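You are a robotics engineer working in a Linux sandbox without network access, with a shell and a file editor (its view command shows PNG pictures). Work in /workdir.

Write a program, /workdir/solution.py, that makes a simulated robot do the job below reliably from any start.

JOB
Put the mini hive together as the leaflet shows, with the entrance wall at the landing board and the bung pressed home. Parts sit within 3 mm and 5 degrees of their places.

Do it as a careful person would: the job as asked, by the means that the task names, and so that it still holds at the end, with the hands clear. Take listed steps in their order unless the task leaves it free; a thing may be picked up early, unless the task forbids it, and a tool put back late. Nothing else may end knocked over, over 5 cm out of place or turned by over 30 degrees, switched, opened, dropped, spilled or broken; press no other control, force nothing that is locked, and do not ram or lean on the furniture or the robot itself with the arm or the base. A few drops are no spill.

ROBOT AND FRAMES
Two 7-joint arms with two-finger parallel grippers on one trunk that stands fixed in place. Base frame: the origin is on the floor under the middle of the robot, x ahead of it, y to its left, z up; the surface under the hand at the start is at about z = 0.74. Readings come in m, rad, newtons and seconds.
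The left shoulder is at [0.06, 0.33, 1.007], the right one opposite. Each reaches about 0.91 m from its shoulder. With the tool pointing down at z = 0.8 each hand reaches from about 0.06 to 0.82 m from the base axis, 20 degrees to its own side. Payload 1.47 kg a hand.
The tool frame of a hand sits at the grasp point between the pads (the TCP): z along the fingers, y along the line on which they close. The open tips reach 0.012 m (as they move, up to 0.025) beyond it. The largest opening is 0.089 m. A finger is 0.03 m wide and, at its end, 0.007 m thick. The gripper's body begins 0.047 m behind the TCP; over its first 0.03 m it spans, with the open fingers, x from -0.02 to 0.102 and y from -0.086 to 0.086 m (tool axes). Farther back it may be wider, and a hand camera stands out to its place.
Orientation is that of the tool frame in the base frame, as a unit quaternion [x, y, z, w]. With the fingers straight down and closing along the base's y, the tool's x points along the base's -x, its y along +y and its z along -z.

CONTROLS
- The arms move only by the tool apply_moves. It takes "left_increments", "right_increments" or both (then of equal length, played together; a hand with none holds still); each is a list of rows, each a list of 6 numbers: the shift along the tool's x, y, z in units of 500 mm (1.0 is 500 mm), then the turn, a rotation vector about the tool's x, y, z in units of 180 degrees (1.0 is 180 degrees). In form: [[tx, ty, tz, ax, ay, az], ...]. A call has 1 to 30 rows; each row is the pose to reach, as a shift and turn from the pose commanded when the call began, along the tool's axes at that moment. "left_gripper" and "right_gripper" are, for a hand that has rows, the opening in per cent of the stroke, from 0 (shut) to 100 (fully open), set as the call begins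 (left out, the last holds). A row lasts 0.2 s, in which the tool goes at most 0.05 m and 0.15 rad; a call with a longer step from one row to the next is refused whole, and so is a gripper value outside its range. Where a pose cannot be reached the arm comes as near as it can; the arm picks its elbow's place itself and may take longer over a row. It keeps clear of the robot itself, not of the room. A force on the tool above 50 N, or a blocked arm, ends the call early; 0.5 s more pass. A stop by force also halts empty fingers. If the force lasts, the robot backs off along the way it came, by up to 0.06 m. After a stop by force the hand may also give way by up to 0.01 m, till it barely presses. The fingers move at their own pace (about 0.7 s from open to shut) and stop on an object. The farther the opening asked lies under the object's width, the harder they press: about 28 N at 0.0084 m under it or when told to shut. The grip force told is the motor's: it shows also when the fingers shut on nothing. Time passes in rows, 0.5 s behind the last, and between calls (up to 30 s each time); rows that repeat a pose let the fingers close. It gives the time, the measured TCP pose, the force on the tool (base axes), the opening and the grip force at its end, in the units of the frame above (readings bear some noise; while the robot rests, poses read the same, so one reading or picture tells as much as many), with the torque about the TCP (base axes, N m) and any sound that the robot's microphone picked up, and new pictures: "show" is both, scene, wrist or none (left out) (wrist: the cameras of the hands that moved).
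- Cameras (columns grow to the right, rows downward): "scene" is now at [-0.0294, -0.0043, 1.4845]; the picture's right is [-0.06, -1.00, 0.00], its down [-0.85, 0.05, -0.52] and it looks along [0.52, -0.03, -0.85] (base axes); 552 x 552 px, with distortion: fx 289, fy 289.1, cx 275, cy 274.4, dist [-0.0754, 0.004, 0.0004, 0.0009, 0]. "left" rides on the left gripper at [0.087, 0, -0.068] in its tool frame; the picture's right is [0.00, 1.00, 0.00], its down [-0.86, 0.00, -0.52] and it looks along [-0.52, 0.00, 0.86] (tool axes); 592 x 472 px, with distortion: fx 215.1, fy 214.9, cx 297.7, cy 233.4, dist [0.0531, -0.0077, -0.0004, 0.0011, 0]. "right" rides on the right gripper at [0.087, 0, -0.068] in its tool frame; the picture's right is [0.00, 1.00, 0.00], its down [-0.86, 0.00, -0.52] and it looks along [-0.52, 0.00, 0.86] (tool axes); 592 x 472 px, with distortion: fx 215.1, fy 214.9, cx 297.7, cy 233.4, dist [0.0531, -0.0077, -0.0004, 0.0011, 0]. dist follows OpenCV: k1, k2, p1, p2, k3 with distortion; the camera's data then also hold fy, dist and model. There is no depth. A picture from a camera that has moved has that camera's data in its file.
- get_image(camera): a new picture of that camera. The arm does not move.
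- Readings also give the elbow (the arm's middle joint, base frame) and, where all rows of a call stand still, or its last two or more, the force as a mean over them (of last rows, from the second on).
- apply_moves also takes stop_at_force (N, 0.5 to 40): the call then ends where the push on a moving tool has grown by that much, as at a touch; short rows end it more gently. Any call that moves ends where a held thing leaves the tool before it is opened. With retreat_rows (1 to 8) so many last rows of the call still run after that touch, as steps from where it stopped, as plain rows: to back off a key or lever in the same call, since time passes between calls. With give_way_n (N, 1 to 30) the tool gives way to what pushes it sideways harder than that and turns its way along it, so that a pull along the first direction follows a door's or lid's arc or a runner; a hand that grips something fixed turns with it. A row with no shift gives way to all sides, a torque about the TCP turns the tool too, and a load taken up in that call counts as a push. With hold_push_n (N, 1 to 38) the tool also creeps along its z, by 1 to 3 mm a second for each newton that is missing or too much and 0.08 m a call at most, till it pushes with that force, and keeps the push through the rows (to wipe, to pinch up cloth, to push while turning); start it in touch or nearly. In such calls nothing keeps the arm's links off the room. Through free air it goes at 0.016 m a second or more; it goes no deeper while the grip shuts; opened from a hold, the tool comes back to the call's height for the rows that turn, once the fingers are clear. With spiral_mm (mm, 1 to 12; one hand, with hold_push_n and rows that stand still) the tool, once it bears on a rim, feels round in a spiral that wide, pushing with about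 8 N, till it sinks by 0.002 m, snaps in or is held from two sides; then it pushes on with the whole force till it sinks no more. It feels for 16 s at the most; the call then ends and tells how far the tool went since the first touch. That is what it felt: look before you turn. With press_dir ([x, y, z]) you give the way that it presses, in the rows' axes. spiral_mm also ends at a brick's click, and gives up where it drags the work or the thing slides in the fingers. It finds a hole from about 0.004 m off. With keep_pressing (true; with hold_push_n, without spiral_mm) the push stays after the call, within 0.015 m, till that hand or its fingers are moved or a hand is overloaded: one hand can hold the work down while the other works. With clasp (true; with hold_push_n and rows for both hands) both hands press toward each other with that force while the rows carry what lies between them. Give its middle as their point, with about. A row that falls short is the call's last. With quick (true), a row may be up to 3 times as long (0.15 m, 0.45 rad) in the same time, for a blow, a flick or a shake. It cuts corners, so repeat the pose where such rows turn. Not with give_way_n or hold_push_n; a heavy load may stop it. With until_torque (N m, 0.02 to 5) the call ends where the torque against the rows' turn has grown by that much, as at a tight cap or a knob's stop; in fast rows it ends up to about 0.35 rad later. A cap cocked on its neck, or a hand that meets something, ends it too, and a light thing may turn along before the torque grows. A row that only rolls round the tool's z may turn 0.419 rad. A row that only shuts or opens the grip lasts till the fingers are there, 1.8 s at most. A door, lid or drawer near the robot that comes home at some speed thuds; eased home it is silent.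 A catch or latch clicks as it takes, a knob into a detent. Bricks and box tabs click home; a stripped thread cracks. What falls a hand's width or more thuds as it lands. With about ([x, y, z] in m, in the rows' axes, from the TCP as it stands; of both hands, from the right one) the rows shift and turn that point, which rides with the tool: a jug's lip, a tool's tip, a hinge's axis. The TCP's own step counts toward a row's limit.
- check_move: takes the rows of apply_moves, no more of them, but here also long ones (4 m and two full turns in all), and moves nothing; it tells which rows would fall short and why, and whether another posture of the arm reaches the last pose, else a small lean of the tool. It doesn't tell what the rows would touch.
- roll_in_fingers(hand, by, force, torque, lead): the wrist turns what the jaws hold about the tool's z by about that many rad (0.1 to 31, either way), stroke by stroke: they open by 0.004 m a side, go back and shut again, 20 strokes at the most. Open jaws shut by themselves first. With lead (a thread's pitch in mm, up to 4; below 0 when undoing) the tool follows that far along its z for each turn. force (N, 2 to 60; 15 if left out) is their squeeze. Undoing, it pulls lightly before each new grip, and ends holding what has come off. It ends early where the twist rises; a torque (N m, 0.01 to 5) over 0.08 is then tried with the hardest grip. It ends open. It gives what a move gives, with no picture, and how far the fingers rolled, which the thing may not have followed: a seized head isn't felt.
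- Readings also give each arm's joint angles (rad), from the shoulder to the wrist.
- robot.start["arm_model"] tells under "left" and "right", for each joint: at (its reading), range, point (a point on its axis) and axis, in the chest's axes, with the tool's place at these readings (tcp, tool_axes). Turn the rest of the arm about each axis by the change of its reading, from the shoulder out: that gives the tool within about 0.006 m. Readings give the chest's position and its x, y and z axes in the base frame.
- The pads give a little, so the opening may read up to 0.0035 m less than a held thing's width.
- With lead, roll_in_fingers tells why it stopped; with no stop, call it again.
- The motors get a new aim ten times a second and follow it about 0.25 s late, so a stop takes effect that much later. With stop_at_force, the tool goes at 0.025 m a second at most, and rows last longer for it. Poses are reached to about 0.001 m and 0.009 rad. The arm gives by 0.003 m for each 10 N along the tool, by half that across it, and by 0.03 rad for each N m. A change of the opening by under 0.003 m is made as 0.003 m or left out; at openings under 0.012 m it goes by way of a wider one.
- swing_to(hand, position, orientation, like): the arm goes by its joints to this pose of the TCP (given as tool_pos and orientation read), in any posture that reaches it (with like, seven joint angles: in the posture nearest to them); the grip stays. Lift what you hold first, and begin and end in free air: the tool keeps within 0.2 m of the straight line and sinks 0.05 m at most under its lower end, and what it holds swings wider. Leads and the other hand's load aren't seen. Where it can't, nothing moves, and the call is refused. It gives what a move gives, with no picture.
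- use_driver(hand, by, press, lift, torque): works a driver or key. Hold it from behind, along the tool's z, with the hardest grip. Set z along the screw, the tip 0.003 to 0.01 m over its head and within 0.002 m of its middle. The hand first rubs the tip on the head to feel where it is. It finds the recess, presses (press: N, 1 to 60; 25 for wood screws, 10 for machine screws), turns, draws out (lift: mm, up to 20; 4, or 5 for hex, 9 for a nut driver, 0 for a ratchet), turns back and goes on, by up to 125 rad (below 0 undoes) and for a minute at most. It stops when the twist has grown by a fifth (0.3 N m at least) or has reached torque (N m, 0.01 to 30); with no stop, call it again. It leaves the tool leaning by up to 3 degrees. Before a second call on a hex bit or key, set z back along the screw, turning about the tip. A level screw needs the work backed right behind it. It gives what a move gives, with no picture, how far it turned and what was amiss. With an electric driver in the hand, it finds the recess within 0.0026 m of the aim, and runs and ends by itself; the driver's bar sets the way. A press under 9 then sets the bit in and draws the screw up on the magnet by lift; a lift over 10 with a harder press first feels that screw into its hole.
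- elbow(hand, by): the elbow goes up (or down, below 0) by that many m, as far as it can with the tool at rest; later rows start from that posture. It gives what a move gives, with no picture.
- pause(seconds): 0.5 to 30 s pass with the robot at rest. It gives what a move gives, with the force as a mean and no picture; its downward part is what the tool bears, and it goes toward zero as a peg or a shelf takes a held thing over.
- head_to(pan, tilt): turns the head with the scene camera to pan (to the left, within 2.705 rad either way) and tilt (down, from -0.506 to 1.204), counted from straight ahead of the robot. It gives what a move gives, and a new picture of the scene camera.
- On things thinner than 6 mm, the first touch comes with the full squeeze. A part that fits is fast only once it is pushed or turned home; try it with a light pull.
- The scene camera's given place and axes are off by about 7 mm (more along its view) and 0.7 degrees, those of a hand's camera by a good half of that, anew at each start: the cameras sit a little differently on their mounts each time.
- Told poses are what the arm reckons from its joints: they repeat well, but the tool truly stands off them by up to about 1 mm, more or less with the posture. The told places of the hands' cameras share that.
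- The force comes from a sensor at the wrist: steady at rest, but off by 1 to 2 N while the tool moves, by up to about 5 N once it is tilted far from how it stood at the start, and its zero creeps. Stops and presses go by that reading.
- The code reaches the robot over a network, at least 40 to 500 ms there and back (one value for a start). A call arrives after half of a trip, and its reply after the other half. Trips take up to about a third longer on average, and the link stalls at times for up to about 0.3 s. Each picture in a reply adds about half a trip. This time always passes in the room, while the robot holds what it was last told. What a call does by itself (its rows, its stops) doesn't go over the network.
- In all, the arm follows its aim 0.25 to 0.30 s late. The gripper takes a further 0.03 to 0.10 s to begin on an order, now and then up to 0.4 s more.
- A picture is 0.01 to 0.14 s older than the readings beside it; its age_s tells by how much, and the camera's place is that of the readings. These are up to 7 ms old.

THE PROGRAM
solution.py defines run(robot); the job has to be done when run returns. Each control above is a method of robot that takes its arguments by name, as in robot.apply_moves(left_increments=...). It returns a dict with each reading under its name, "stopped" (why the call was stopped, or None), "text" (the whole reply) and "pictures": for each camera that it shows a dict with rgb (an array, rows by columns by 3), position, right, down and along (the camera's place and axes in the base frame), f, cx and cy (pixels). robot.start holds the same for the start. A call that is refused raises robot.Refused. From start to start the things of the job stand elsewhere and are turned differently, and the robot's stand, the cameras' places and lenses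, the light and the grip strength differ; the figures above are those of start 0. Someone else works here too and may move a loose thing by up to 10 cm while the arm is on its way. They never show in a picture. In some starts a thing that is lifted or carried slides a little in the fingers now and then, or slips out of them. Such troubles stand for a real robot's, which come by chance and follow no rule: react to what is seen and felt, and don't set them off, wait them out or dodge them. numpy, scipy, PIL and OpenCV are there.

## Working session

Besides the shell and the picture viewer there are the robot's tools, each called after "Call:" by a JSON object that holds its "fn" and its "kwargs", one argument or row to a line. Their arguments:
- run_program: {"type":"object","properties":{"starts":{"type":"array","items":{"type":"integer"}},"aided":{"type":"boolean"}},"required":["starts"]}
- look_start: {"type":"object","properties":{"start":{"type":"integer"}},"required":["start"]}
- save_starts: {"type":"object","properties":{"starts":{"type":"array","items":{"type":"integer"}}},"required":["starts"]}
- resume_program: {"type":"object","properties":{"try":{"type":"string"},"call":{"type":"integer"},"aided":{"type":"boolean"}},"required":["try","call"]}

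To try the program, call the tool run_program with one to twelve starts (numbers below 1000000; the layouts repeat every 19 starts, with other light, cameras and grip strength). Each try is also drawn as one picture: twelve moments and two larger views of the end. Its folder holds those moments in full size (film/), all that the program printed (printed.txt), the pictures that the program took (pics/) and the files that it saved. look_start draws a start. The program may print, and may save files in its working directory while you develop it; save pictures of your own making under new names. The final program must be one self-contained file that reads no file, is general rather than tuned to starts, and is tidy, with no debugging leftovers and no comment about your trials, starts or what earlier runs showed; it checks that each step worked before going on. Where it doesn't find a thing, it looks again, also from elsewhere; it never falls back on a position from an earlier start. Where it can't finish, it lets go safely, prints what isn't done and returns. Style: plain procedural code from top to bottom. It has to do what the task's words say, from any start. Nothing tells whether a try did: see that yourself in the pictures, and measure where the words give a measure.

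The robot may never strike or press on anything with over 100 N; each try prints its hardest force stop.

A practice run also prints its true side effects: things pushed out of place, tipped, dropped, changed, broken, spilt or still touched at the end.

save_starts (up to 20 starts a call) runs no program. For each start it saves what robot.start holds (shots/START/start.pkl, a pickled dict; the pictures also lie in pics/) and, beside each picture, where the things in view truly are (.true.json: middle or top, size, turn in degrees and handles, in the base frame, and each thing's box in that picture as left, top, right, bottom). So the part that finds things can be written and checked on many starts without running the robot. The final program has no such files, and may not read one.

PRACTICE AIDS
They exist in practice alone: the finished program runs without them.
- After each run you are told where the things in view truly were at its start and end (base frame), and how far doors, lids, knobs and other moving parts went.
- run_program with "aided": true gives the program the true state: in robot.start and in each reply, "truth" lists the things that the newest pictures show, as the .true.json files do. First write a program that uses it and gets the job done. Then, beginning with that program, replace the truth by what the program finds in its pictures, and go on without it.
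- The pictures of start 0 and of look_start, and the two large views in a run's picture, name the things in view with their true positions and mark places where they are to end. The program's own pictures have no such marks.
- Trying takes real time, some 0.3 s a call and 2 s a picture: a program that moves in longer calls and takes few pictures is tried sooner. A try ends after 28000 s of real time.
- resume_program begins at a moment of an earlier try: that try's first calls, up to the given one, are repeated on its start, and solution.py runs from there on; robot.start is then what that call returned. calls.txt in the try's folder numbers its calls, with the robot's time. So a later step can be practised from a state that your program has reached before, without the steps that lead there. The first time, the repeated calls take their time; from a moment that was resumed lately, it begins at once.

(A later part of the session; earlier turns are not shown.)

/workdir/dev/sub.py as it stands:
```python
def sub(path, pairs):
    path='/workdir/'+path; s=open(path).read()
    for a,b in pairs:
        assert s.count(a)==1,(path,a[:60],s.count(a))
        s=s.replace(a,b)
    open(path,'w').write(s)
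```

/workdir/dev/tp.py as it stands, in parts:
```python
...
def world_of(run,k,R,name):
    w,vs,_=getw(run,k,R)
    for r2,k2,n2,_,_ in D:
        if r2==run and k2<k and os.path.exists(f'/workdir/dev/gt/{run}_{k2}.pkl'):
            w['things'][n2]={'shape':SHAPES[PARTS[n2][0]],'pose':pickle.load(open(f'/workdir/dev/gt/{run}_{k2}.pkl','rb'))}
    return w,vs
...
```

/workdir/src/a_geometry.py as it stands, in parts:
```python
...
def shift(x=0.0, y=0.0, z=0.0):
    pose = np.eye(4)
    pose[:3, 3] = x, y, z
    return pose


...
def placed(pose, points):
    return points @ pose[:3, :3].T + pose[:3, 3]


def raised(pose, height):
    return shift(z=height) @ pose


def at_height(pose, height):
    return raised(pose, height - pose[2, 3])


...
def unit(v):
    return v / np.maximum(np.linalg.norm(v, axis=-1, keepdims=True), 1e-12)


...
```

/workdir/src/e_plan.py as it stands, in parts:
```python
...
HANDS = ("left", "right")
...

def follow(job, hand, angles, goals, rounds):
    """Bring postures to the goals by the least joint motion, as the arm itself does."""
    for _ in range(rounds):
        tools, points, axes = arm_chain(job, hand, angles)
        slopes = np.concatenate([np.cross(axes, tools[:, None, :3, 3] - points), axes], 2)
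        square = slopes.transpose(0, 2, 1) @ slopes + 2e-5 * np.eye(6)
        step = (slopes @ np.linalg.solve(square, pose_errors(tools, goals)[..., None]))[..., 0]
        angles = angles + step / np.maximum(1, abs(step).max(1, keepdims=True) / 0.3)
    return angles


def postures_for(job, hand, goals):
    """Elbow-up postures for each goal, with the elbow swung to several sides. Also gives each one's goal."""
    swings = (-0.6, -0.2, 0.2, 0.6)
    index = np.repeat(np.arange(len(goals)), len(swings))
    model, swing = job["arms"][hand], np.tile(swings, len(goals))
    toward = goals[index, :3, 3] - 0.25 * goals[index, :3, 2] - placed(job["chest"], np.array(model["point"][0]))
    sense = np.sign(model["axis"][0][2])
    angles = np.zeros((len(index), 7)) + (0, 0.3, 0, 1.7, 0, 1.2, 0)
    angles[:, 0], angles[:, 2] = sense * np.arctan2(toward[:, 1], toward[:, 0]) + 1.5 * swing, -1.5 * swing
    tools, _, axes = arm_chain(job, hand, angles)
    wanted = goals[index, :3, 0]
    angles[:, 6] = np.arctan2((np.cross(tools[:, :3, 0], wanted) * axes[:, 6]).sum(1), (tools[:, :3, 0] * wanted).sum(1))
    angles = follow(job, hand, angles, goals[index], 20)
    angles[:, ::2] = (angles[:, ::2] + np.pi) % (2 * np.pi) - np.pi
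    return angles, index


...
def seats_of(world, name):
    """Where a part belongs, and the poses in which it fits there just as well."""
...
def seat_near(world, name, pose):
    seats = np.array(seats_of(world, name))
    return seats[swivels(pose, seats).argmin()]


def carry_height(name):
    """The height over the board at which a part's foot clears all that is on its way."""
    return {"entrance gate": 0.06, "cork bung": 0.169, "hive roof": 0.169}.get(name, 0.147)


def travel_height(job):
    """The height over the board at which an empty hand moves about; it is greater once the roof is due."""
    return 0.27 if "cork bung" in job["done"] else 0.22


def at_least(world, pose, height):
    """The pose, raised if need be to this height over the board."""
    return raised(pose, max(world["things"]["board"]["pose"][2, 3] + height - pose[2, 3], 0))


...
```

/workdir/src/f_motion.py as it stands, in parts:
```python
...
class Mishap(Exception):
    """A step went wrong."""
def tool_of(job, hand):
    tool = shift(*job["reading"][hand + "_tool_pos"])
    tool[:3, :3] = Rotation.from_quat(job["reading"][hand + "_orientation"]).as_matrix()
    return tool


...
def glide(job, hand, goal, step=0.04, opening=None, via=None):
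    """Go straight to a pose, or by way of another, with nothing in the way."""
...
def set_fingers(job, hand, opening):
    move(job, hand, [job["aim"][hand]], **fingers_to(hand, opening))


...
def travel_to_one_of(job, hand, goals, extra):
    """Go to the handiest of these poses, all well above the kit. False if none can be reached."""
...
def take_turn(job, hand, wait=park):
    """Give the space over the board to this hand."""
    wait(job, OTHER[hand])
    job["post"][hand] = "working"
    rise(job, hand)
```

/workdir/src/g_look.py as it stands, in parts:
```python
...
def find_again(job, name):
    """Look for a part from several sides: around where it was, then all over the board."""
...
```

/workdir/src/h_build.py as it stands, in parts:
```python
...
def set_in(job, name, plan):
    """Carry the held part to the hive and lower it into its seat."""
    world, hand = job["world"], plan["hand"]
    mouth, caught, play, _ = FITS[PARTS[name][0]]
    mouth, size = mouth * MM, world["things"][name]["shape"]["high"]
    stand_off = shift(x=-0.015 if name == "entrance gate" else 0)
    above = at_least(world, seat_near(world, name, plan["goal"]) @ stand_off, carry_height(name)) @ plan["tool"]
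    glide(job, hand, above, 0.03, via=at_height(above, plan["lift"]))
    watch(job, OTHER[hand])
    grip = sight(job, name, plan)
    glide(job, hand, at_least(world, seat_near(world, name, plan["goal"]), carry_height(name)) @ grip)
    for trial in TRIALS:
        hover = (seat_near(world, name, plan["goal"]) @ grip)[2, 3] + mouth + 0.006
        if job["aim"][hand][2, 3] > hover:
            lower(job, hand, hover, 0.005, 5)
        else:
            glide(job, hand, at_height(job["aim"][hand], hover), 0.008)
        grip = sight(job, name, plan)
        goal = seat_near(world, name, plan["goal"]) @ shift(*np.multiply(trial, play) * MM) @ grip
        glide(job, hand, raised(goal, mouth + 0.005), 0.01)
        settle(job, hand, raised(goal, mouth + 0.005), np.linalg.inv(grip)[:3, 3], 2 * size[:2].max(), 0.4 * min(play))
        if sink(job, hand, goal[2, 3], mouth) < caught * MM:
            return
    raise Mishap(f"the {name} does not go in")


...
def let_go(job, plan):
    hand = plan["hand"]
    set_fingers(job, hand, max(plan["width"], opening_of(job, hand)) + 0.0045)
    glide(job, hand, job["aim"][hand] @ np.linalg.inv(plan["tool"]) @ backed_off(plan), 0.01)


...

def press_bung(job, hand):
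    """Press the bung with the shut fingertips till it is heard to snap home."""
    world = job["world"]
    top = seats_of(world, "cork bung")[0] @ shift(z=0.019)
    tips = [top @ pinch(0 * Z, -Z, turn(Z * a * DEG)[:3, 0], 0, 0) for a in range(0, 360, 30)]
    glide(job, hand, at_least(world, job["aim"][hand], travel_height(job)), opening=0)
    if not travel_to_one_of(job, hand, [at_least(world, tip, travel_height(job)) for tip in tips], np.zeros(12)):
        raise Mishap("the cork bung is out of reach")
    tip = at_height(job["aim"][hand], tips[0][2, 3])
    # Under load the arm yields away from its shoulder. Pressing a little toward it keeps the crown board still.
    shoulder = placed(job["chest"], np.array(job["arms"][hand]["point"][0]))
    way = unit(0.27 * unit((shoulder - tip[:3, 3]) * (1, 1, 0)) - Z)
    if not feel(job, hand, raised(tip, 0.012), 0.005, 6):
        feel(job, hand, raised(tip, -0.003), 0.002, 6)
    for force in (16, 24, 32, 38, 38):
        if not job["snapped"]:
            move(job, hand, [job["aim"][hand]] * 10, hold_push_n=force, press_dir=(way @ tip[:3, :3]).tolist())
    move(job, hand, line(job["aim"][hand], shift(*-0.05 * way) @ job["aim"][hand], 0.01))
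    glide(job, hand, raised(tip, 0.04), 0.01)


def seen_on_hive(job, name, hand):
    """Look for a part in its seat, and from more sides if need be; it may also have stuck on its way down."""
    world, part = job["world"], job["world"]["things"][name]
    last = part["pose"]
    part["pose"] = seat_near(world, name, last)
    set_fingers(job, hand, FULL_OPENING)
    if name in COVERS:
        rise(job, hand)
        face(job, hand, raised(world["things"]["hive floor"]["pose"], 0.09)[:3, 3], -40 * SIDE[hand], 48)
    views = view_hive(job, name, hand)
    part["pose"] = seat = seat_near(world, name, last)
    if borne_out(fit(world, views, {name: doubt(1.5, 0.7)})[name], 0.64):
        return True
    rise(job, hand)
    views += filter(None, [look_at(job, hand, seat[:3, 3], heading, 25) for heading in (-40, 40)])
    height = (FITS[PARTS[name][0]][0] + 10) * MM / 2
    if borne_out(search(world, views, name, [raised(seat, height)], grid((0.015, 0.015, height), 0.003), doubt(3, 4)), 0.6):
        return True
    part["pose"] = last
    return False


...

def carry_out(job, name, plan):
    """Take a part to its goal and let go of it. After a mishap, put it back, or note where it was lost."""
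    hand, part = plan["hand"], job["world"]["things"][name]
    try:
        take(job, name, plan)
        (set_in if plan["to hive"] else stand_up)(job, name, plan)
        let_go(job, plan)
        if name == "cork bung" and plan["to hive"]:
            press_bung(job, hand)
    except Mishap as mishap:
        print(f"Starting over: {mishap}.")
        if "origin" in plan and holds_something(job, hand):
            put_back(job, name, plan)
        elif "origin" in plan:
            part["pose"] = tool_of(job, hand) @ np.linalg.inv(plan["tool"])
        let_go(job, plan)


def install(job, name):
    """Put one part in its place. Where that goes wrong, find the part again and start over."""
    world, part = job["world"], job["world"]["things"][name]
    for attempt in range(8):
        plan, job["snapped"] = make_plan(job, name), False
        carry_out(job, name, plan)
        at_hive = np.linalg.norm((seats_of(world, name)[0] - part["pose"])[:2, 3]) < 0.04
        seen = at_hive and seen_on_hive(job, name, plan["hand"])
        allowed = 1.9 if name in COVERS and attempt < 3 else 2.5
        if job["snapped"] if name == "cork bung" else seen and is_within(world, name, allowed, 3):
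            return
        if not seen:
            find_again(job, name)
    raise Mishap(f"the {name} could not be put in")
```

```bash
cd /workdir; sed -n 262,290p src/e_plan.py; cat dev/sub.py dev/brief.py dev/acc.py dev/ev.py; ls runs | tail -5
```

```text
    gaps, aslant = hand_gaps(tools, opening, bodies), (outs - tools)[:, 2, 3] < 0.044
    for poses in ((tools + outs) / 2, outs, raised(outs, 0.04), raised(outs, 0.08)):
        gaps[aslant] = np.minimum(gaps[aslant], hand_gaps(poses[aslant], opening, bodies) + 0.002)
    return gaps


def plan_move(job, name, hand, grips, goals, extra):
    """Choose among grips of one width, goals with extra costs, and the arm's postures. None if there is no way."""
    world, part, width = job["world"], job["world"]["things"][name], grips[0][3]
    lies, tools = part["pose"], np.array([tool for _, tool, _, _ in grips])
    outs = np.array([shift(*0.045 * out) @ tool for _, tool, out, _ in grips])
    others = bodies_of(world, [name]) + [(ROOM, world["things"]["board"]["pose"])]
    clear = np.minimum(way_gaps(lies @ tools, lies @ outs, min(width + 0.014, 0.086), others),
                       hand_gaps(tools, width + 0.008, [(part["shape"]["solids"], np.eye(4))]) + 0.003)
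    g, k = np.nonzero(np.outer(clear > 0.0005, np.ones(len(goals))))
    wrists = placed(np.linalg.inv(world["things"]["board"]["pose"]), (goals[k] @ tools[g] @ shift(z=-0.25))[:, :3, 3])
    chosen = np.random.default_rng(0).permutation(np.flatnonzero(gap_to(KIT_SPACE + ROOM, wrists) > 0.04))[:1000]
    g, k = g[chosen], k[chosen]
    gaps = np.minimum(clear[g], way_gaps(goals[k] @ tools[g], goals[k] @ outs[g], width, others))
    g, k, gaps = g[gaps > 0.0005], k[gaps > 0.0005], gaps[gaps > 0.0005]
    if not len(g):
        return None
    routes = []
    for tool, out, goal in zip(tools[g], outs[g], goals[k]):
        height = lift_height(world, name, tool, goal)
        routes.append([at_least(world, lies @ out, travel_height(job)), lies @ tool, at_height(lies @ tool, height),
                       at_height(goal @ tool, height), goal @ tool, at_least(world, goal @ out, travel_height(job))])
    costs = np.array([grip[0] for grip in grips])[g] + extra[k] + ((0.008 - gaps).clip(0) / 0.004) ** 2
    cost, best, posture = best_route(job, hand, np.array(routes), costs)
def sub(path, pairs):
    path='/workdir/'+path; s=open(path).read()
    for a,b in pairs:
        assert s.count(a)==1,(path,a[:60],s.count(a))
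        s=s.replace(a,b)
    open(path,'w').write(s)
import sys,re,glob
for d in sorted(sum((glob.glob(f'/workdir/runs/{a}*') for a in sys.argv[1:]),[])):
    L=open(d+'/log.txt').read().split('\n'); out=[]; cur=None
    for l in L:
        b=l[11:].strip()
        if b.startswith('==== STATE'): cur={'n':b.split()[2],'tr':-1,'x':[],'p':''}; out.append(cur); continue
        if cur is None:
            if b.startswith(('MISHAP','STOP')): print('   ',b)
            continue
        if b.startswith('PLAN'):
            m=re.search(r'(left|right) cost ([\d.]+) lean (\d+)',b); cur['p']+=(m[1][0].upper()+m[3]) if m else '-'
        if b.startswith('off seat'): cur['tr']+=1
        if 'SLID' in b: cur['x'].append(b[b.index('SLID'):])
        if b.startswith(('MISHAP','STOP','NOT HOME')): cur['x'].append(b[:90])
        if b.startswith('TEXT'): cur['x'].append('reach' if 'reach' in b else b[5:40])
    print(d.split('/')[-1],L[-2][:60])
    print('   ',' '.join('%s:%s%s%s'%(c['n'],c['p'],'' if c['tr']==1 else 'x%d'%c['tr'],'' if not c['x'] else '{'+'; '.join(dict.fromkeys(c['x']))+'}') for c in out))
# true errors of installed parts against the true hive floor (aided runs; truth is rounded to 1 mm)
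import sys,glob,pickle,collections
import numpy as np
np.set_printoptions(precision=1,suppress=True,linewidth=170)
S={'entrance wall':[(-58,0,74.5)],'plain long wall':[(58,0,74.5)],'short wall':[(0,92,74.5),(0,-92,74.5)],'entrance gate':[(-79.1,0,42)],'wax frame':[(0,y,77) for y in (64,32,0,-32)],'frame feeder':[(0,-64,77)],'crown board':[(0,0,138)],'cork bung':[(0,0,138)],'hive roof':[(0,0,156.5)]}
E=collections.defaultdict(list)
for d in sorted(sum((glob.glob(f'/workdir/runs/{a}*') for a in sys.argv[1:]),[])):
    R=pickle.load(open(d+'/rec.pkl','rb')); last={}; hive=None
    for r in R:
        T=r['truth'] or []
        for t in T:
            if t['name']=='hive floor': hive=np.array(t['centre'])*1e3+(19.1,0,-63.5); hy=t['yaw']
        for t in T:
            if t['name'] in S and hive is not None:
                for k,s in enumerate(S[t['name']]):
                    e=np.array(t['centre'])*1e3-hive-s
                    if np.linalg.norm(e)<12: last[t['name'],k]=np.r_[e,(t['yaw']-hy+90)%180-90,t.get('tilt',0)]
    for (n,k),e in last.items(): E[n].append(e)
    print(d.split('/')[-1],len(last),' '.join('%s%s'%(n.split()[-1],last[n,0][:3]) for n in ('crown board','cork bung','hive roof') if (n,0) in last),'worst %.1f'%max(np.linalg.norm(e[:3]) for e in last.values()))
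for n,v in E.items():
    v=np.array(v); print('%-16s'%n,len(v),'mean',v.mean(0),'sd',v.std(0),'max',abs(v).max(0))
# events of a run, without the routine lines: ev.py RUNDIR [from-state [to-state]]
import sys
L=open('/workdir/runs/%s/log.txt'%sys.argv[1]).read().split('\n')
a=sys.argv[2] if len(sys.argv)>2 else None; b=sys.argv[3] if len(sys.argv)>3 else None; on=a is None
for l in L:
    t=l[11:].strip()
    if t.startswith('==== STATE'):
        k=t.split()[2]
        if k==a: on=True
        elif k==b: on=False
    if on and not t.startswith(('own','swing','WATCH','fingers 0.0 -> 0.0','STOP apply_moves stopped in row')) and 'hive floor q' not in t and not (t.startswith('fit') and len(sys.argv)>4): print(l[:5],t[:150])
025_start16
025_start2
025_start5
025_start8
025_start9
```

```bash
cd /workdir; cp -r src dev/src_025; cat > /tmp/p1.py <<'EOF'
import sys; sys.path.insert(0,'/workdir/dev')
from sub import sub
sub('src/h_build.py',[
('''    stand_off = shift(x=-0.015 if name == "entrance gate" else 0)
    above = at_least(world, seat_near(world, name, plan["goal"]) @ stand_off, carry_height(name)) @ plan["tool"]
''','''    stand_off = shift(*world["things"]["hive floor"]["pose"][:3, 0] * (-0.015 if name == "entrance gate" else 0))
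    above = at_least(world, stand_off @ seat_near(world, name, plan["goal"]), carry_height(name)) @ plan["tool"]
'''),
('''def press_bung(job, hand):
    """Press the bung with the shut fingertips till it is heard to snap home."""
''','''def press_bung(job):
    """Press the bung with the shut fingertips till it is heard to snap home. Returns the hand that did it."""
'''),
('''    glide(job, hand, at_least(world, job["aim"][hand], travel_height(job)), opening=0)
    if not travel_to_one_of(job, hand, [at_least(world, tip, travel_height(job)) for tip in tips], np.zeros(12)):
        raise Mishap("the cork bung is out of reach")
    tip = at_height(job["aim"][hand], tips[0][2, 3])
    # Under load the arm yields away from its shoulder. Pressing a little toward it keeps the crown board still.
    shoulder = placed(job["chest"], np.array(job["arms"][hand]["point"][0]))
    way = unit(0.27 * unit((shoulder - tip[:3, 3]) * (1, 1, 0)) - Z)
''','''    for hand in sorted(HANDS, key=lambda hand: np.linalg.norm(shoulder_of(job, hand) - top[:3, 3])):
        take_turn(job, hand, watch)
        set_fingers(job, hand, 0)
        if travel_to_one_of(job, hand, [at_least(world, tip, travel_height(job)) for tip in tips], np.zeros(12)):
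            break
    else:
        raise Mishap("the cork bung is out of reach")
    tip = at_height(job["aim"][hand], tips[0][2, 3])
    # Under load the arm yields away from its shoulder. Pressing a little toward it keeps the crown board still.
    way = unit(0.27 * unit((shoulder_of(job, hand) - tip[:3, 3]) * (1, 1, 0)) - Z)
'''),
('''    glide(job, hand, raised(tip, 0.04), 0.01)

''','''    glide(job, hand, raised(tip, 0.04), 0.01)
    return hand

'''),
('''    """Take a part to its goal and let go of it. After a mishap, put it back, or note where it was lost."""
''','''    """Take a part to its goal and let go of it. After a mishap, put it back or note where it was lost, and return False."""
'''),
('''        if name == "cork bung" and plan["to hive"]:
            press_bung(job, hand)
    except Mishap as mishap:
''','''        return True
    except Mishap as mishap:
'''),
('''            part["pose"] = tool_of(job, hand) @ np.linalg.inv(plan["tool"])
        let_go(job, plan)
''','''            part["pose"] = tool_of(job, hand) @ np.linalg.inv(plan["tool"])
        let_go(job, plan)
        return False
'''),
('''        carry_out(job, name, plan)
        at_hive = np.linalg.norm((seats_of(world, name)[0] - part["pose"])[:2, 3]) < 0.04
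        seen = at_hive and seen_on_hive(job, name, plan["hand"])
''','''        arrived = carry_out(job, name, plan)
        hand = press_bung(job) if arrived and plan["to hive"] and name == "cork bung" else plan["hand"]
        at_hive = np.linalg.norm((seats_of(world, name)[0] - part["pose"])[:2, 3]) < 0.04
        seen = at_hive and seen_on_hive(job, name, hand)
'''),
('''            find_again(job, name)
    raise''','''            find_again(job, name, part["pose"] if arrived else plan.get("origin", part["pose"]))
    raise'''),
])
sub('src/e_plan.py',[
('''def follow(job''','''def shoulder_of(job, hand):
    return placed(job["chest"], np.array(job["arms"][hand]["point"][0]))


def follow(job'''),
('''- placed(job["chest"], np.array(model["point"][0]))
''','''- shoulder_of(job, hand)
'''),
])
EOF
python3 /tmp/p1.py; for s in 2 5 8 9 11 16; do echo == $s; python3 dev/ev.py 025_start$s | grep -E "TUMBLED|MISHAP|GAVE|STAND|search#.*(crown|roof|bung)" | cut -c1-170 | head -30; done
```

```text
== 2
  20  search#11 hive roof q0.81 n279 [ 560.4 -340.5  751. ] yaw 0.2 tilt 0.3 10.0s
  20  search#12 crown board q0.89 n332 [ 372.9 -340.4  750.5] yaw 0.1 tilt 0.1 6.8s
  20  search#13 cork bung q0.68 n210 [ 306.4 -169.   751. ] yaw 0.1 tilt 2.7 11.5s
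 163  MISHAP DROPPED entrance gate lift -5
 175  TUMBLED#73 entrance gate q0.76 n76 [344.5 -10.3 770.4] yaw 0.2 tilt 0.0 17.4s TRUE entrance gate [-0.5 -0.3  0.4] 0
 229  MISHAP DROPPED first wax frame lift -6
 239  TUMBLED#93 first wax frame q0.52 n210 [378.7 347.5 757.3] yaw 88.3 tilt 87.1 20.2s TRUE wax frame [  3.7  -7.5 -39.7] 0
 248  TUMBLED#94 first wax frame q0.59 n211 [ 566.2 -548.   797.4] yaw -173.3 tilt 0.0 21.9s TRUE hive roof [   6.2 -208.     6.4] 0
 255  TUMBLED#95 first wax frame q0.32 n369 [220.6 -15.8 761.6] yaw 2.2 tilt 78.5 23.2s TRUE cork bung [-86.4 152.2   2.6] 0
 263  TUMBLED#96 first wax frame q0.78 n275 [374.8 355.  796.4] yaw -179.6 tilt 0.0 18.4s TRUE wax frame [-0.2  0.  -0.6] 0
 352  MISHAP DROPPED third wax frame lift -10
 362  TUMBLED#129 third wax frame q0.79 n284 [374.4 243.1 797.1] yaw -179.1 tilt 0.2 15.5s TRUE wax frame [0.4 0.1 0.1] 0
 441  MISHAP DROPPED frame feeder traverse 36
 451  TUMBLED#162 frame feeder q0.87 n330 [395.5 100.1 797.2] yaw -178.5 tilt 0.0 27.5s TRUE frame feeder [0.5 0.1 0.2] 0
 500  search#180 crown board q0.81 n658 [540.  -49.1 893.8] yaw 0.5 tilt 0.6 1.0s
 504  search#184 crown board q0.80 n655 [539.7 -49.7 884.7] yaw 0.4 tilt 0.2 1.4s
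 527  search#194 cork bung q0.81 n104 [541.9 -49.6 918.6] yaw 0.4 tilt 0.7 0.4s
 531  search#199 cork bung q0.82 n102 [542.  -49.7 890.2] yaw 0.3 tilt 0.3 0.8s
 566  search#209 hive roof q0.72 n519 [540.7 -49.  918.8] yaw 0.1 tilt 0.2 0.7s
 570  search#213 hive roof q0.70 n528 [540.7 -49.3 892.9] yaw 0.1 tilt 0.2 0.5s
 599  search#222 hive roof q0.71 n414 [541.4 -51.8 919.8] yaw 0.1 tilt 0.6 0.9s
 603  search#226 hive roof q0.73 n409 [541.8 -50.1 893.5] yaw 0.1 tilt 0.7 1.0s
== 5
  18  search#10 hive roof q0.77 n418 [ 661.  -389.5  750.9] yaw 0.0 tilt 0.6 5.6s
  18  search#11 crown board q0.93 n406 [ 473.4 -389.2  750.1] yaw -0.1 tilt 0.3 4.8s
  18  search#12 cork bung q0.71 n202 [ 398.9 -200.2  751.2] yaw 0.0 tilt 2.0 8.2s
 186  MISHAP DROPPED entrance gate traverse 20
 197  TUMBLED#72 entrance gate q0.73 n110 [463.5 -56.7 770.6] yaw -0.2 tilt 0.0 16.7s TRUE entrance gate [-0.5  0.3  0.6] 0
 241  MISHAP DROPPED first wax frame lift -27
 252  TUMBLED#88 first wax frame q0.82 n271 [476.4 305.1 798. ] yaw 179.9 tilt 0.0 15.2s TRUE wax frame [0.4 0.1 1. ] 0
 327  MISHAP DROPPED third wax frame lift -29
 337  TUMBLED#117 third wax frame q0.81 n263 [474.3 193.5 798. ] yaw 179.9 tilt 0.0 11.4s TRUE wax frame [-0.7  0.5  1. ] 0
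 412  MISHAP DROPPED frame feeder lift -7
 422  TUMBLED#146 frame feeder q0.90 n329 [464.8  82.  797.5] yaw 179.9 tilt 0.0 18.1s TRUE frame feeder [0.8 0.  0.5] 0
 470  search#164 crown board q0.78 n604 [640.9 -99.  897.6] yaw -0.3 tilt 0.3 0.4s
 474  search#168 crown board q0.78 n608 [641.  -99.7 883.3] yaw -0.3 tilt 0.2 0.4s
 500  search#177 crown board q0.83 n587 [640.6 -98.4 898.3] yaw -0.1 tilt 0.3 0.9s
 504  search#181 crown board q0.84 n585 [640.7 -99.2 883.7] yaw -0.1 tilt 0.2 0.6s
 529  search#191 cork bung q0.81 n112 [641.9 -96.8 919.3] yaw 0.2 tilt 0.6 0.5s
 533  search#196 cork bung q0.63 n107 [639.8 -97.9 890.3] yaw -0.3 tilt 2.8 0.5s
 571  MISHAP the right hand did not get where it should: stopped in row 4 (right hand): the held thing left the tool; the commanded pose is now the measured
 582  search#204 hive roof q0.84 n622 [ 664.3 -389.4  751.6] yaw -0.2 tilt 0.5 1.9s
 597  search#209 hive roof q0.71 n397 [640.8 -98.5 918.4] yaw -0.1 tilt 0.4 1.0s
 601  search#213 hive roof q0.70 n404 [641.2 -97.6 893.2] yaw 0.1 tilt 0.2 0.9s
== 8
  18  search#10 hive roof q0.76 n470 [ 559.5 -440.8  752.3] yaw 0.1 tilt 0.4 6.3s
  18  search#11 crown board q0.89 n453 [ 372.7 -441.3  751.1] yaw -180.0 tilt 0.1 7.8s
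  18  search#12 cork bung q0.78 n167 [ 390.1 -284.1  751.4] yaw 0.1 tilt 0.5 12.6s
 153  MISHAP DROPPED entrance gate lift -6
 164  TUMBLED#68 entrance gate q0.72 n77 [ 345.8 -110.6  770.8] yaw 179.5 tilt 0.0 15.4s TRUE entrance gate [ 0.8 -0.6  0.8] 1
 215  MISHAP DROPPED first wax frame traverse 50
 225  TUMBLED#84 first wax frame q0.72 n237 [518.7 305.2 760.8] yaw 109.6 tilt 93.4 24.9s TRUE wax frame [ 3.7  0.2 -2.2] 90
 232  STAND w6 [0.0 400.0 0.0 | 0.00 0.00 -0.00] lean 78
 238  MISHAP the first wax frame is not where it was
 248  TUMBLED#87 first wax frame q0.87 n288 [515.9 303.9 762.8] yaw -72.0 tilt 90.4 17.5s TRUE wax frame [ 0.9 -1.1 -0.2] 90
 255  STAND w6 [0.0 420.0 0.0 | 0.00 0.00 180.00] lean 66
 282  TUMBLED#96 first wax frame q0.84 n275 [468.9 269.2 797.6] yaw -179.6 tilt 0.0 20.1s TRUE wax frame [-0.1 -0.8  0.6] 0
 356  MISHAP DROPPED third wax frame traverse 92
 366  TUMBLED#125 third wax frame q0.91 n252 [525.3 115.9 767.4] yaw 82.6 tilt 89.6 11.7s TRUE wax frame [ 0.3 -0.1 -0.6] 90
 371  STAND w6 [-40.0 360.0 0.0 | 0.00 0.00 90.00] lean 78
 372  STAND w12 [0.0 320.0 0.0 | 0.00 0.00 30.00] lean 90
 379  MISHAP the fingers met something beside the third wax frame
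 389  TUMBLED#128 third wax frame q0.93 n277 [523.  114.2 768.1] yaw -95.8 tilt 89.5 17.2s TRUE wax frame [ 0.  -0.8  0.1] 90
 396  STAND w6 [-20.0 340.0 0.0 | 0.00 0.00 -60.00] lean 78
 397  STAND w12 [0.0 320.0 0.0 | -0.00 -0.00 -150.00] lean 90
 404  MISHAP the fingers met something beside the third wax frame
 415  TUMBLED#131 third wax frame q0.93 n278 [522.4 112.2 768.3] yaw 86.5 tilt 89.5 16.4s TRUE wax frame [ 0.4 -0.8 -0.7] 90
 420  STAND w6 [-20.0 360.0 0.0 | 0.00 0.00 90.00] lean 78
 421  STAND w12 [0.0 320.0 0.0 | 0.00 0.00 30.00] lean 90
 428  MISHAP the fingers met something beside the third wax frame
 438  TUMBLED#134 third wax frame q0.93 n278 [520.1 112.8 768.2] yaw 87.5 tilt 89.9 14.3s TRUE wax frame [ 0.1 -1.2 -0.8] 90
 443  STAND w6 [-40.0 360.0 0.0 | 0.00 0.00 90.00] lean 66
 444  STAND w12 [0.0 320.0 0.0 | 0.00 0.00 30.00] lean 90
 451  MISHAP the fingers met something beside the third wax frame
 461  TUMBLED#137 third wax frame q0.92 n279 [521.5 110.5 767.9] yaw -90.1 tilt 89.9 12.1s TRUE wax frame [ 0.5 -0.5 -1.1] 90
== 9
  20  search#11 hive roof q0.78 n384 [ 561.1 -490.2  750.7] yaw 0.1 tilt 0.5 5.5s
  20  search#12 crown board q0.90 n391 [ 373.6 -490.   750.4] yaw 0.0 tilt 0.2 6.8s
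  20  search#13 cork bung q0.72 n190 [ 277.1 -277.2  742.1] yaw 0.1 tilt 5.6 12.3s
 100  MISHAP the left hand did not get where it should: stopped in row 11 (left hand): the held thing left the tool; the commanded pose is now the measured 
 112  TUMBLED#43 first short wall q0.91 n164 [548.6 -84.9 802.9] yaw 179.9 tilt 6.7 14.9s TRUE short wall [ 0.6  0.1 -0.1] 8
 193  MISHAP DROPPED entrance gate traverse 13
 205  TUMBLED#72 entrance gate q0.64 n110 [ 357.2 -164.2  770.4] yaw -179.8 tilt 0.0 24.3s TRUE entrance gate [ 0.2 -0.2  0.4] 0
 221  MISHAP the left hand did not get where it should: out of reach
 236  TUMBLED#75 entrance gate q0.69 n105 [ 357.4 -165.   768.4] yaw 1.0 tilt 3.0 23.5s TRUE entrance gate [ 0.4 -0.  -1.6] 0
 298  MISHAP DROPPED first wax frame traverse 22
 308  TUMBLED#95 first wax frame q0.00 n0 [384.8 185.  797.5] yaw 0.2 tilt 0.0 13.7s TRUE wax frame [ 9.8 35.   0.5] 0
 316  TUMBLED#96 first wax frame q0.56 n214 [ 752.5 -636.3  814.4] yaw 1.2 tilt 100.1 14.0s TRUE hive roof [ 192.5 -146.3   23.4] 0
 323  TUMBLED#97 first wax frame q0.51 n135 [ 230.2 -517.   804.2] yaw 124.2 tilt 101.6 16.5s TRUE crown board [-142.8  -27.    43.2] 0
 331  TUMBLED#98 first wax frame q0.63 n270 [491.3 245.6 758.5] yaw 72.9 tilt 74.3 19.0s TRUE wax frame [ 5.3  5.6 -7.5] 79
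 338  STAND w6 [60.0 320.0 0.0 | 0.00 0.00 -0.00] lean 78
 365  TUMBLED#107 first wax frame q0.86 n268 [530.9 119.8 797.8] yaw -178.8 tilt 0.1 16.4s TRUE wax frame [-0.1 -0.2  0.8] 0
 437  MISHAP DROPPED third wax frame lift -15
 447  TUMBLED#136 third wax frame q0.86 n269 [376.   93.2 797.8] yaw 0.1 tilt 0.2 14.3s TRUE wax frame [0.  0.2 0.8] 0
 520  MISHAP DROPPED frame feeder traverse 88
 531  TUMBLED#165 frame feeder q0.82 n259 [338.8 -91.7 800.5] yaw -5.4 tilt 81.7 13.8s TRUE frame feeder [-0.2  0.3  0.5] 82
 586  search#183 crown board q0.77 n655 [ 539.7 -201.4  897.9] yaw -0.2 tilt 0.3 0.5s
 590  search#187 crown board q0.80 n649 [ 540.4 -200.5  883.1] yaw -0.2 tilt 0.2 0.4s
 612  search#197 cork bung q0.76 n111 [ 540.  -199.9  919.4] yaw 135.6 tilt 0.7 0.5s
 616  search#202 cork bung q0.69 n111 [ 541.3 -200.4  891.2] yaw 134.7 tilt 0.4 0.4s
 644  MISHAP the right hand did not get where it should: stopped in row 4 (right hand): the held thing left the tool; the commanded pose is now the measured
 657  search#210 hive roof q0.82 n605 [ 562.  -490.6  751.6] yaw 0.3 tilt 0.3 0.9s
 673  search#215 hive roof q0.63 n473 [ 538.7 -200.1  919.4] yaw -0.2 tilt 0.4 0.7s
 677  search#219 hive roof q0.68 n497 [ 539.5 -200.6  893.4] yaw -0.1 tilt 0.3 1.4s
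 705  search#228 hive roof q0.64 n520 [ 540.1 -201.6  920.8] yaw 0.0 tilt 0.4 1.0s
 709  search#232 hive roof q0.70 n498 [ 540.1 -201.5  892.4] yaw 0.0 tilt 0.2 0.4s
== 11
  18  search#10 hive roof q0.80 n376 [ 610.  -389.5  749.7] yaw 0.0 tilt 0.5 7.8s
  18  search#11 crown board q0.95 n395 [ 423.2 -389.6  748.7] yaw -0.0 tilt 0.3 3.9s
  18  search#12 cork bung q0.77 n162 [ 349.  -240.9  749.3] yaw 0.1 tilt 0.7 2.7s
 165  MISHAP DROPPED entrance gate traverse 32
 176  TUMBLED#68 entrance gate q0.68 n109 [424.9 -73.8 769.1] yaw 0.1 tilt 0.0 17.9s TRUE entrance gate [-1.1  1.2 -0.9] 0
 238  MISHAP DROPPED first wax frame lift -43
 249  TUMBLED#88 first wax frame q0.81 n295 [423.1 305.2 797.1] yaw -179.8 tilt 0.1 21.7s TRUE wax frame [-0.9  0.2  0.1] 0
 322  MISHAP DROPPED third wax frame traverse 26
 333  TUMBLED#117 third wax frame q0.86 n199 [513.1 157.1 759.2] yaw 17.5 tilt 89.5 15.6s TRUE wax frame [ 0.1  0.1 -0.8] 90
 339  STAND w6 [-120.0 -40.0 0.0 | 0.00 0.00 30.00] lean 56
 340  STAND w12 [0.0 320.0 0.0 | 0.00 0.00 -0.00] lean 90
 366  TUMBLED#126 third wax frame q0.81 n230 [431.9 112.6 792.6] yaw -0.2 tilt 36.1 20.8s TRUE wax frame [-0.1 -1.4  0.6] 37
 374  MISHAP the third wax frame is out of reach
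 374  GAVE UP third wax frame the third wax frame is out of reach
 379  MISHAP the fourth wax frame is not where it was
 389  TUMBLED#128 fourth wax frame q0.71 n298 [520.7 221.6 796.5] yaw -179.3 tilt 0.0 20.3s TRUE wax frame [-0.3 -0.4 -0.5] 0
 427  MISHAP the fingers met something beside the frame feeder
 438  TUMBLED#144 frame feeder q0.85 n314 [425.1  73.2 797.6] yaw -179.9 tilt 11.2 17.7s TRUE frame feeder [ 0.1  0.2 -0.4] 11
 456  MISHAP DROPPED frame feeder traverse 77
 466  TUMBLED#147 frame feeder q0.78 n10 [625.9 -87.  806.3] yaw 131.6 tilt 120.5 17.6s TRUE plain long wall [-22.1  12.  -17.7] 0
 474  MISHAP the frame feeder is out of reach
 474  GAVE UP frame feeder the frame feeder is out of reach
 491  search#152 crown board q0.81 n632 [590.3 -98.1 895.3] yaw 0.0 tilt 0.3 0.6s
 495  search#156 crown board q0.70 n627 [589.3 -99.  881.6] yaw 0.3 tilt 0.2 0.9s
 517  search#166 cork bung q0.75 n107 [591.4 -97.6 917.9] yaw 0.1 tilt 0.4 0.4s
 521  search#171 cork bung q0.50 n104 [591.5 -83.6 879.6] yaw 0.1 tilt 10.2 0.3s
 557  search#181 hive roof q0.68 n462 [ 588.7 -100.3  918.4] yaw -0.1 tilt 0.2 0.6s
 561  search#185 hive roof q0.71 n491 [ 589.  -100.   890.4] yaw -0.1 tilt 0.4 0.5s
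 586  search#194 hive roof q0.70 n466 [590.5 -99.9 917.9] yaw -0.3 tilt 0.4 0.4s
 590  search#198 hive roof q0.70 n493 [591.3 -99.2 890.3] yaw -0.2 tilt 0.3 0.5s
== 16
  18  search#10 hive roof q0.71 n342 [ 609.1 -442.2  753.9] yaw -0.2 tilt 1.7 8.1s
  18  search#11 crown board q0.85 n413 [ 423.  -441.3  750.1] yaw 0.1 tilt 0.3 3.7s
  18  search#12 cork bung q0.54 n167 [ 335.4 -218.8  749.2] yaw -179.4 tilt 34.4 3.7s
 178  MISHAP DROPPED entrance gate lift -7
 190  TUMBLED#76 entrance gate q0.64 n75 [ 394.1 -112.1  769.9] yaw -179.9 tilt 0.0 25.4s TRUE entrance gate [ 0.1 -1.1 -0.1] 0
 208  MISHAP the left hand did not get where it should: out of reach
 224  TUMBLED#83 entrance gate q0.61 n151 [ 394.1 -119.9  782. ] yaw -0.3 tilt 119.5 24.8s TRUE entrance gate [-1.9 -8.9 12. ] 0
 232  TUMBLED#84 entrance gate q0.42 n99 [ 457.5 -506.3  775.6] yaw 21.7 tilt 47.4 17.0s TRUE crown board [ 33.5 -66.3  14.6] 0
 239  TUMBLED#85 entrance gate q0.61 n94 [ 632.8 -209.5  786.1] yaw 177.6 tilt 113.3 17.4s TRUE short wall [ 39.8  33.5 -37.9] 0
 247  TUMBLED#86 entrance gate q0.61 n45 [550.8 -69.2 796.9] yaw -153.4 tilt 51.2 17.2s TRUE short wall [-42.2 -10.2 -27.1] 0
 247  MISHAP the entrance gate is not to be seen
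 247  GAVE UP entrance gate the entrance gate is not to be seen
 263  MISHAP DROPPED first wax frame lift -5
 273  TUMBLED#89 first wax frame q0.77 n243 [438.6 232.2 795.8] yaw -1.1 tilt 29.1 20.7s TRUE wax frame [-0.4 -1.8  0.8] 31
 279  STAND w6 [-120.0 0.0 0.0 | 0.00 0.00 30.00] lean 25
 280  STAND w12 [-100.0 420.0 0.0 | 0.00 0.00 -0.00] lean 90
 288  MISHAP the first wax frame is not between the fingers
 298  TUMBLED#92 first wax frame q0.87 n226 [437.  216.5 777.1] yaw 173.4 tilt 68.3 15.0s TRUE wax frame [-0.  -1.5 -0.9] 69
 304  STAND w6 [-120.0 0.0 0.0 | -0.00 -0.00 -150.00] lean 66
 305  STAND w12 [-100.0 420.0 0.0 | 0.00 0.00 180.00] lean 90
 312  MISHAP the fingers met something beside the first wax frame
 322  TUMBLED#95 first wax frame q0.85 n218 [424.5 215.4 775.1] yaw -179.8 tilt 68.8 20.1s TRUE wax frame [-0.5 -1.6  0.1] 69
 327  STAND w6 [-120.0 0.0 0.0 | -0.00 -0.00 -150.00] lean 66
 328  STAND w6 [0.0 420.0 0.0 | 0.00 0.00 180.00] lean 66
 354  TUMBLED#104 first wax frame q0.93 n152 [418.6 157.8 779.2] yaw -180.0 tilt 64.5 17.6s TRUE wax frame [ 0.6 -1.2  1.2] 64
 361  MISHAP the first wax frame is out of reach
 361  GAVE UP first wax frame the first wax frame is out of reach
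 366  MISHAP the second wax frame is not where it was
 376  TUMBLED#106 second wax frame q0.58 n107 [425.8  77.6 792.5] yaw 90.3 tilt 95.5 14.4s TRUE wax frame [-0.2 17.6 -0.5] 36
 384  TUMBLED#107 second wax frame q0.53 n98 [ 264.  -701.3  786.1] yaw 167.9 tilt 144.9 14.0s TRUE crown board [-160.  -261.3   25.1] 0
```

```bash
cd /workdir; cat dev/gt8.py; cat dev/rp.py; ls dev; ls runs | tr '\n' ' '
```

```text
import sys,re,glob
K=sys.argv[1]
for d in sorted(sum((glob.glob(f'/workdir/runs/{a}*') for a in sys.argv[2:]),[])):
    L=[l[11:].strip() for l in open(d+'/log.txt')]; on=False; out=[]
    for l in L:
        if l.startswith('==== STATE'): on=l.split()[2]==K
        if not on: continue
        if l.startswith('PLAN'): out.append(re.sub(r'PLAN.*(left|right) cost.*lean (\d+) x (\[.*\]) tcp.*',r'\1 \2 \3',l))
        if l.startswith('off seat'): e=l.split('[')[1].split(']')[0].replace('|','').split(); out.append('(%s %s y%s)'%(e[0],e[1],e[5]))
        if l.startswith('lower') and 'step 1' in l: out.append(l.split()[1][0]+l.split()[3]+(' F'+l.split('F ')[1].split(' M')[0] if 'free' in l else ''))
        if 'HOME' in l: out.append('=> ['+l.split('[')[1])
    print(d.split('/')[-1],' '.join(out))
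from plantest import *
import re,os
from multiprocessing import Pool
def case(f):
    run,k=re.match(r'gt/(.*)_(\d+).pkl',f).groups(); s=int(run.split('start')[1])
    name=[re.search(r'DROP#\d+ (.*) (lift|traverse)',l)[1] for l in open(f'/workdir/runs/{run}/log.txt') if 'DROP#%s '%k in l][0]
    p=pickle.load(open(f,'rb'))
    if name.endswith('short wall') and p[2,2]<0: p=p@shift(z=0.105)@turn(X*np.pi)
    if not tilted(p): return None
    job=mkjob(s); w=job['world']
    for n in PARTS:
        if n==name: break
        w['things'][n]['pose']=seats_of(w,n)[0]
    w['things'][name]['pose']=p; out='%d:%s %s tilt %.0f'%(s,k,name,np.degrees(np.arccos(p[2,2]))); t0=time.time()
    for planner in (plan_setting_in,plan_standing_up):
        got=False
        for hand in HANDS:
            take_turn(job,hand); r=planner(job,name,hand)
            if r:
                got=True; lean=lambda T:np.degrees(np.arccos(-T[2,2].clip(-1,1)))
                out+=' | %s %s c%.0f w%.0f lean %.0f>%.0f'%(planner.__name__[5:8],hand[0],r['cost'],r['width']*1e3,lean(p@r['tool']),lean(r['goal']@r['tool']))
                if planner is plan_standing_up: out+=' at %s'%(tw(w['things']['board']['pose'],r['goal'])[[0,1,5]].round())
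                break
        if got: break
    return out+(' NONE' if not got else '')+' %.0fs'%(time.time()-t0)
if __name__=='__main__':
    fs=sorted(glob.glob('gt/*.pkl'))
    if len(sys.argv)>1: fs=['gt/017_start%s.pkl'%a.replace(':','_') for a in sys.argv[1:]]
    with Pool(2) as P:
        for o in P.imap(case,fs):
            if o: print(o,flush=True)
T.py
acc.py
ba.py
base.py
brief.py
build.sh
cal0L.npy
cal0R.npy
cal2R.npy
cam.py
col.py
dims.py
dims2.py
dims3.py
dims4.py
dr.py
dr2.py
dropbuild.sh
drops.py
ev.py
ex1.py
ex2.py
ex3.py
ex4.py
ex5.py
fp.py
g1.py
g2.py
g3.py
gt
gt8.py
hold.py
hold2.py
homes.py
hs.py
kin.py
o1.py
o2.py
ov.py
p2.py
pads.py
pb.py
pb2.py
pb3.py
plantest.py
pm.py
rect.py
resume.py
roofcal.py
rp.py
sheet.py
spy.py
src_015
src_018
src_025
sub.py
t_kit.py
t_survey.py
tb.py
tb2.py
tb3.py
tb4.py
tp.py
w1.py
002_start1 003_start0 004_start0 005_start0 005_start2 006_start0 007_start2 008_start2 009_start2 010_start0 010_start14 011_start2 012_start14 012_start2 013_start14 013_start2 013_start5 013_start8 014_start0 014_start10 014_start14 014_start2 014_start5 014_start8 015_start1 015_start11 015_start12 015_start13 015_start16 015_start18 015_start19 015_start3 015_start4 015_start6 015_start7 015_start9 016_start1 017_start0 017_start11 017_start15 017_start17 017_start2 017_start4 017_start7 017_start8 018_start1 018_start20 018_start23 018_start24 018_start27 018_start29 018_start3 018_start31 018_start33 018_start35 018_start37 018_start7 019_start23 020_start23 021_start23 022_start23 023_start23 023_start33 023_start40 023_start42 023_start44 023_start47 024_start33 025_start11 025_start16 025_start2 025_start5 025_start8 025_start9 
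```

```bash
cd /workdir; cat dev/base.py dev/ov.py dev/tb4.py | head -120; ls runs/025_start16 runs/025_start16/pics | head -30
```

```text
import numpy as np, cv2, json
from scipy.spatial.transform import Rotation as Rot
DOWN=np.array([[-1.,0,0],[0,1,0],[0,0,-1]])
S={}
def rz(a): return Rot.from_euler('z',a,degrees=True).as_matrix()
def ry(a): return Rot.from_euler('y',a,degrees=True).as_matrix()
def rx(a): return Rot.from_euler('x',a,degrees=True).as_matrix()
def pose(h):
    r=S['r']; return np.array(r[h+'_tool_pos']),Rot.from_quat(r[h+'_orientation']).as_matrix()
def go(h,p,R=None,step=0.045,grip=None,show='none',verbose=False,hold=0,**kw):
    robot=S['robot']
    while True:
        p0,R0=pose(h)
        if R is None: R=R0
        d=R0.T@(np.array(p)-p0); w=Rot.from_matrix(R0.T@R).as_rotvec()
        n=max(1,int(np.ceil(max(np.linalg.norm(d)/step,np.linalg.norm(w)/0.14))))
        m=min(n,30-hold)
        rows=[list(d*k/n/0.5)+list(w*k/n/np.pi) for k in range(1,m+1)]
        rows+=[rows[-1]]*hold
        a={h+'_increments':rows}
        if grip is not None: a[h+'_gripper']=grip
        r=robot.apply_moves(show=show if m==n else 'none',**a,**kw)
        S['r']=r
        if verbose or r['stopped']: print(r['text'])
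        if m==n or r['stopped']: return r
def look(h,cam,R,**kw):
    return go(h,np.array(cam)-R@np.array([0.087,0,-0.068]),R,show='wrist',**kw)
def init(robot):
    S['robot']=robot; S['r']=robot.start
from T import *
import sys
def rec(run):
    return pickle.load(open(f'/workdir/runs/{run}/rec.pkl','rb'))
def picfile(run,call,cam):
    d=f'/workdir/runs/{run}/'
    if not call: return d+f'pics/000_{cam}.png'
    calls=[int(l.split()[0]) for l in open(d+'calls.txt') if 'get_image' in l or 'head_to' in l]
    fs=sorted((f for f in glob.glob(d+'pics/*.png') if '/000_' not in f),key=lambda f:int(f.split('/')[-1].split('_')[0]))
    return fs[calls.index(call)]
def getw(run,k,R=None):
    r=(R or rec(run))[k]; w={'mount':r['mount'],'things':{}}
    for n,p in r['poses'].items(): w['things'][n]={'shape':packed_kit() if n=='kit' else SHAPES[PARTS[n][0] if n in PARTS else n],'pose':p}
    vs=[]
    for x in r['views']:
        v=V(picfile(run,x['call'],x['camera'])); v['told']=x.get('told',v['told']); v['own']=x['own']; v['blockers']=x['blockers']; vs.append(v)
    return w,vs,r['names']
if __name__=='__main__':
    run=sys.argv[1]; R=rec(run); ims=[]; ks=sys.argv[2:]
    for k in ks:
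        k,_,i=k.partition('.'); w,vs,names=getw(run,int(k),R)
        if 'hive floor' in w['things'] and 'hive floor' not in names: names=names+['hive floor']
        ims.append(overlay(w,vs[int(i or 0)],names,s=2 if len(ks)<5 else 1))
    sheet(ims,2 if len(ks)<5 else 3)
from ov import *
for a in sys.argv[1:]:
    run,ks=a.split(':'); R=rec(run)
    for k in map(int,ks.split(',')):
        w,vs,n=getw(run,k,R); t0=time.time(); b=w['things']['board']['pose']; p0=w['things']['cork bung']['pose']
        ok=locate(w,vs,'cork bung',*((b,(0.24,0.5,0)) if len(vs)==4 else (p0,(0.13,0.13,0)))); p=w['things']['cork bung']['pose']; t1=time.time()-t0
        r=find_bung_tilt(w,vs)
        print(run,k,len(vs),ok,'q%.2f n%d'%r,(placed(p,np.array([0,0,0.0095]))*1e3).round(1),'tilt %.0f dir %.0f'%(np.degrees(np.arccos(min(1,p[2,2]))),np.degrees(np.arctan2(p[1,2],p[0,2]))),'%.1fs'%t1)
runs/025_start16:
calls.txt
film
film.png
log.txt
pics
printed.txt
rec.pkl
solution.py
state_0.pkl
state_1.pkl
state_10.pkl
state_11.pkl
state_12.pkl
state_2.pkl
state_3.pkl
state_4.pkl
state_5.pkl
state_6.pkl
state_7.pkl
state_8.pkl
state_9.pkl

runs/025_start16/pics:
000_left.json
000_left.png
000_right.json
000_right.png
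000_scene.json
000_scene.png
```

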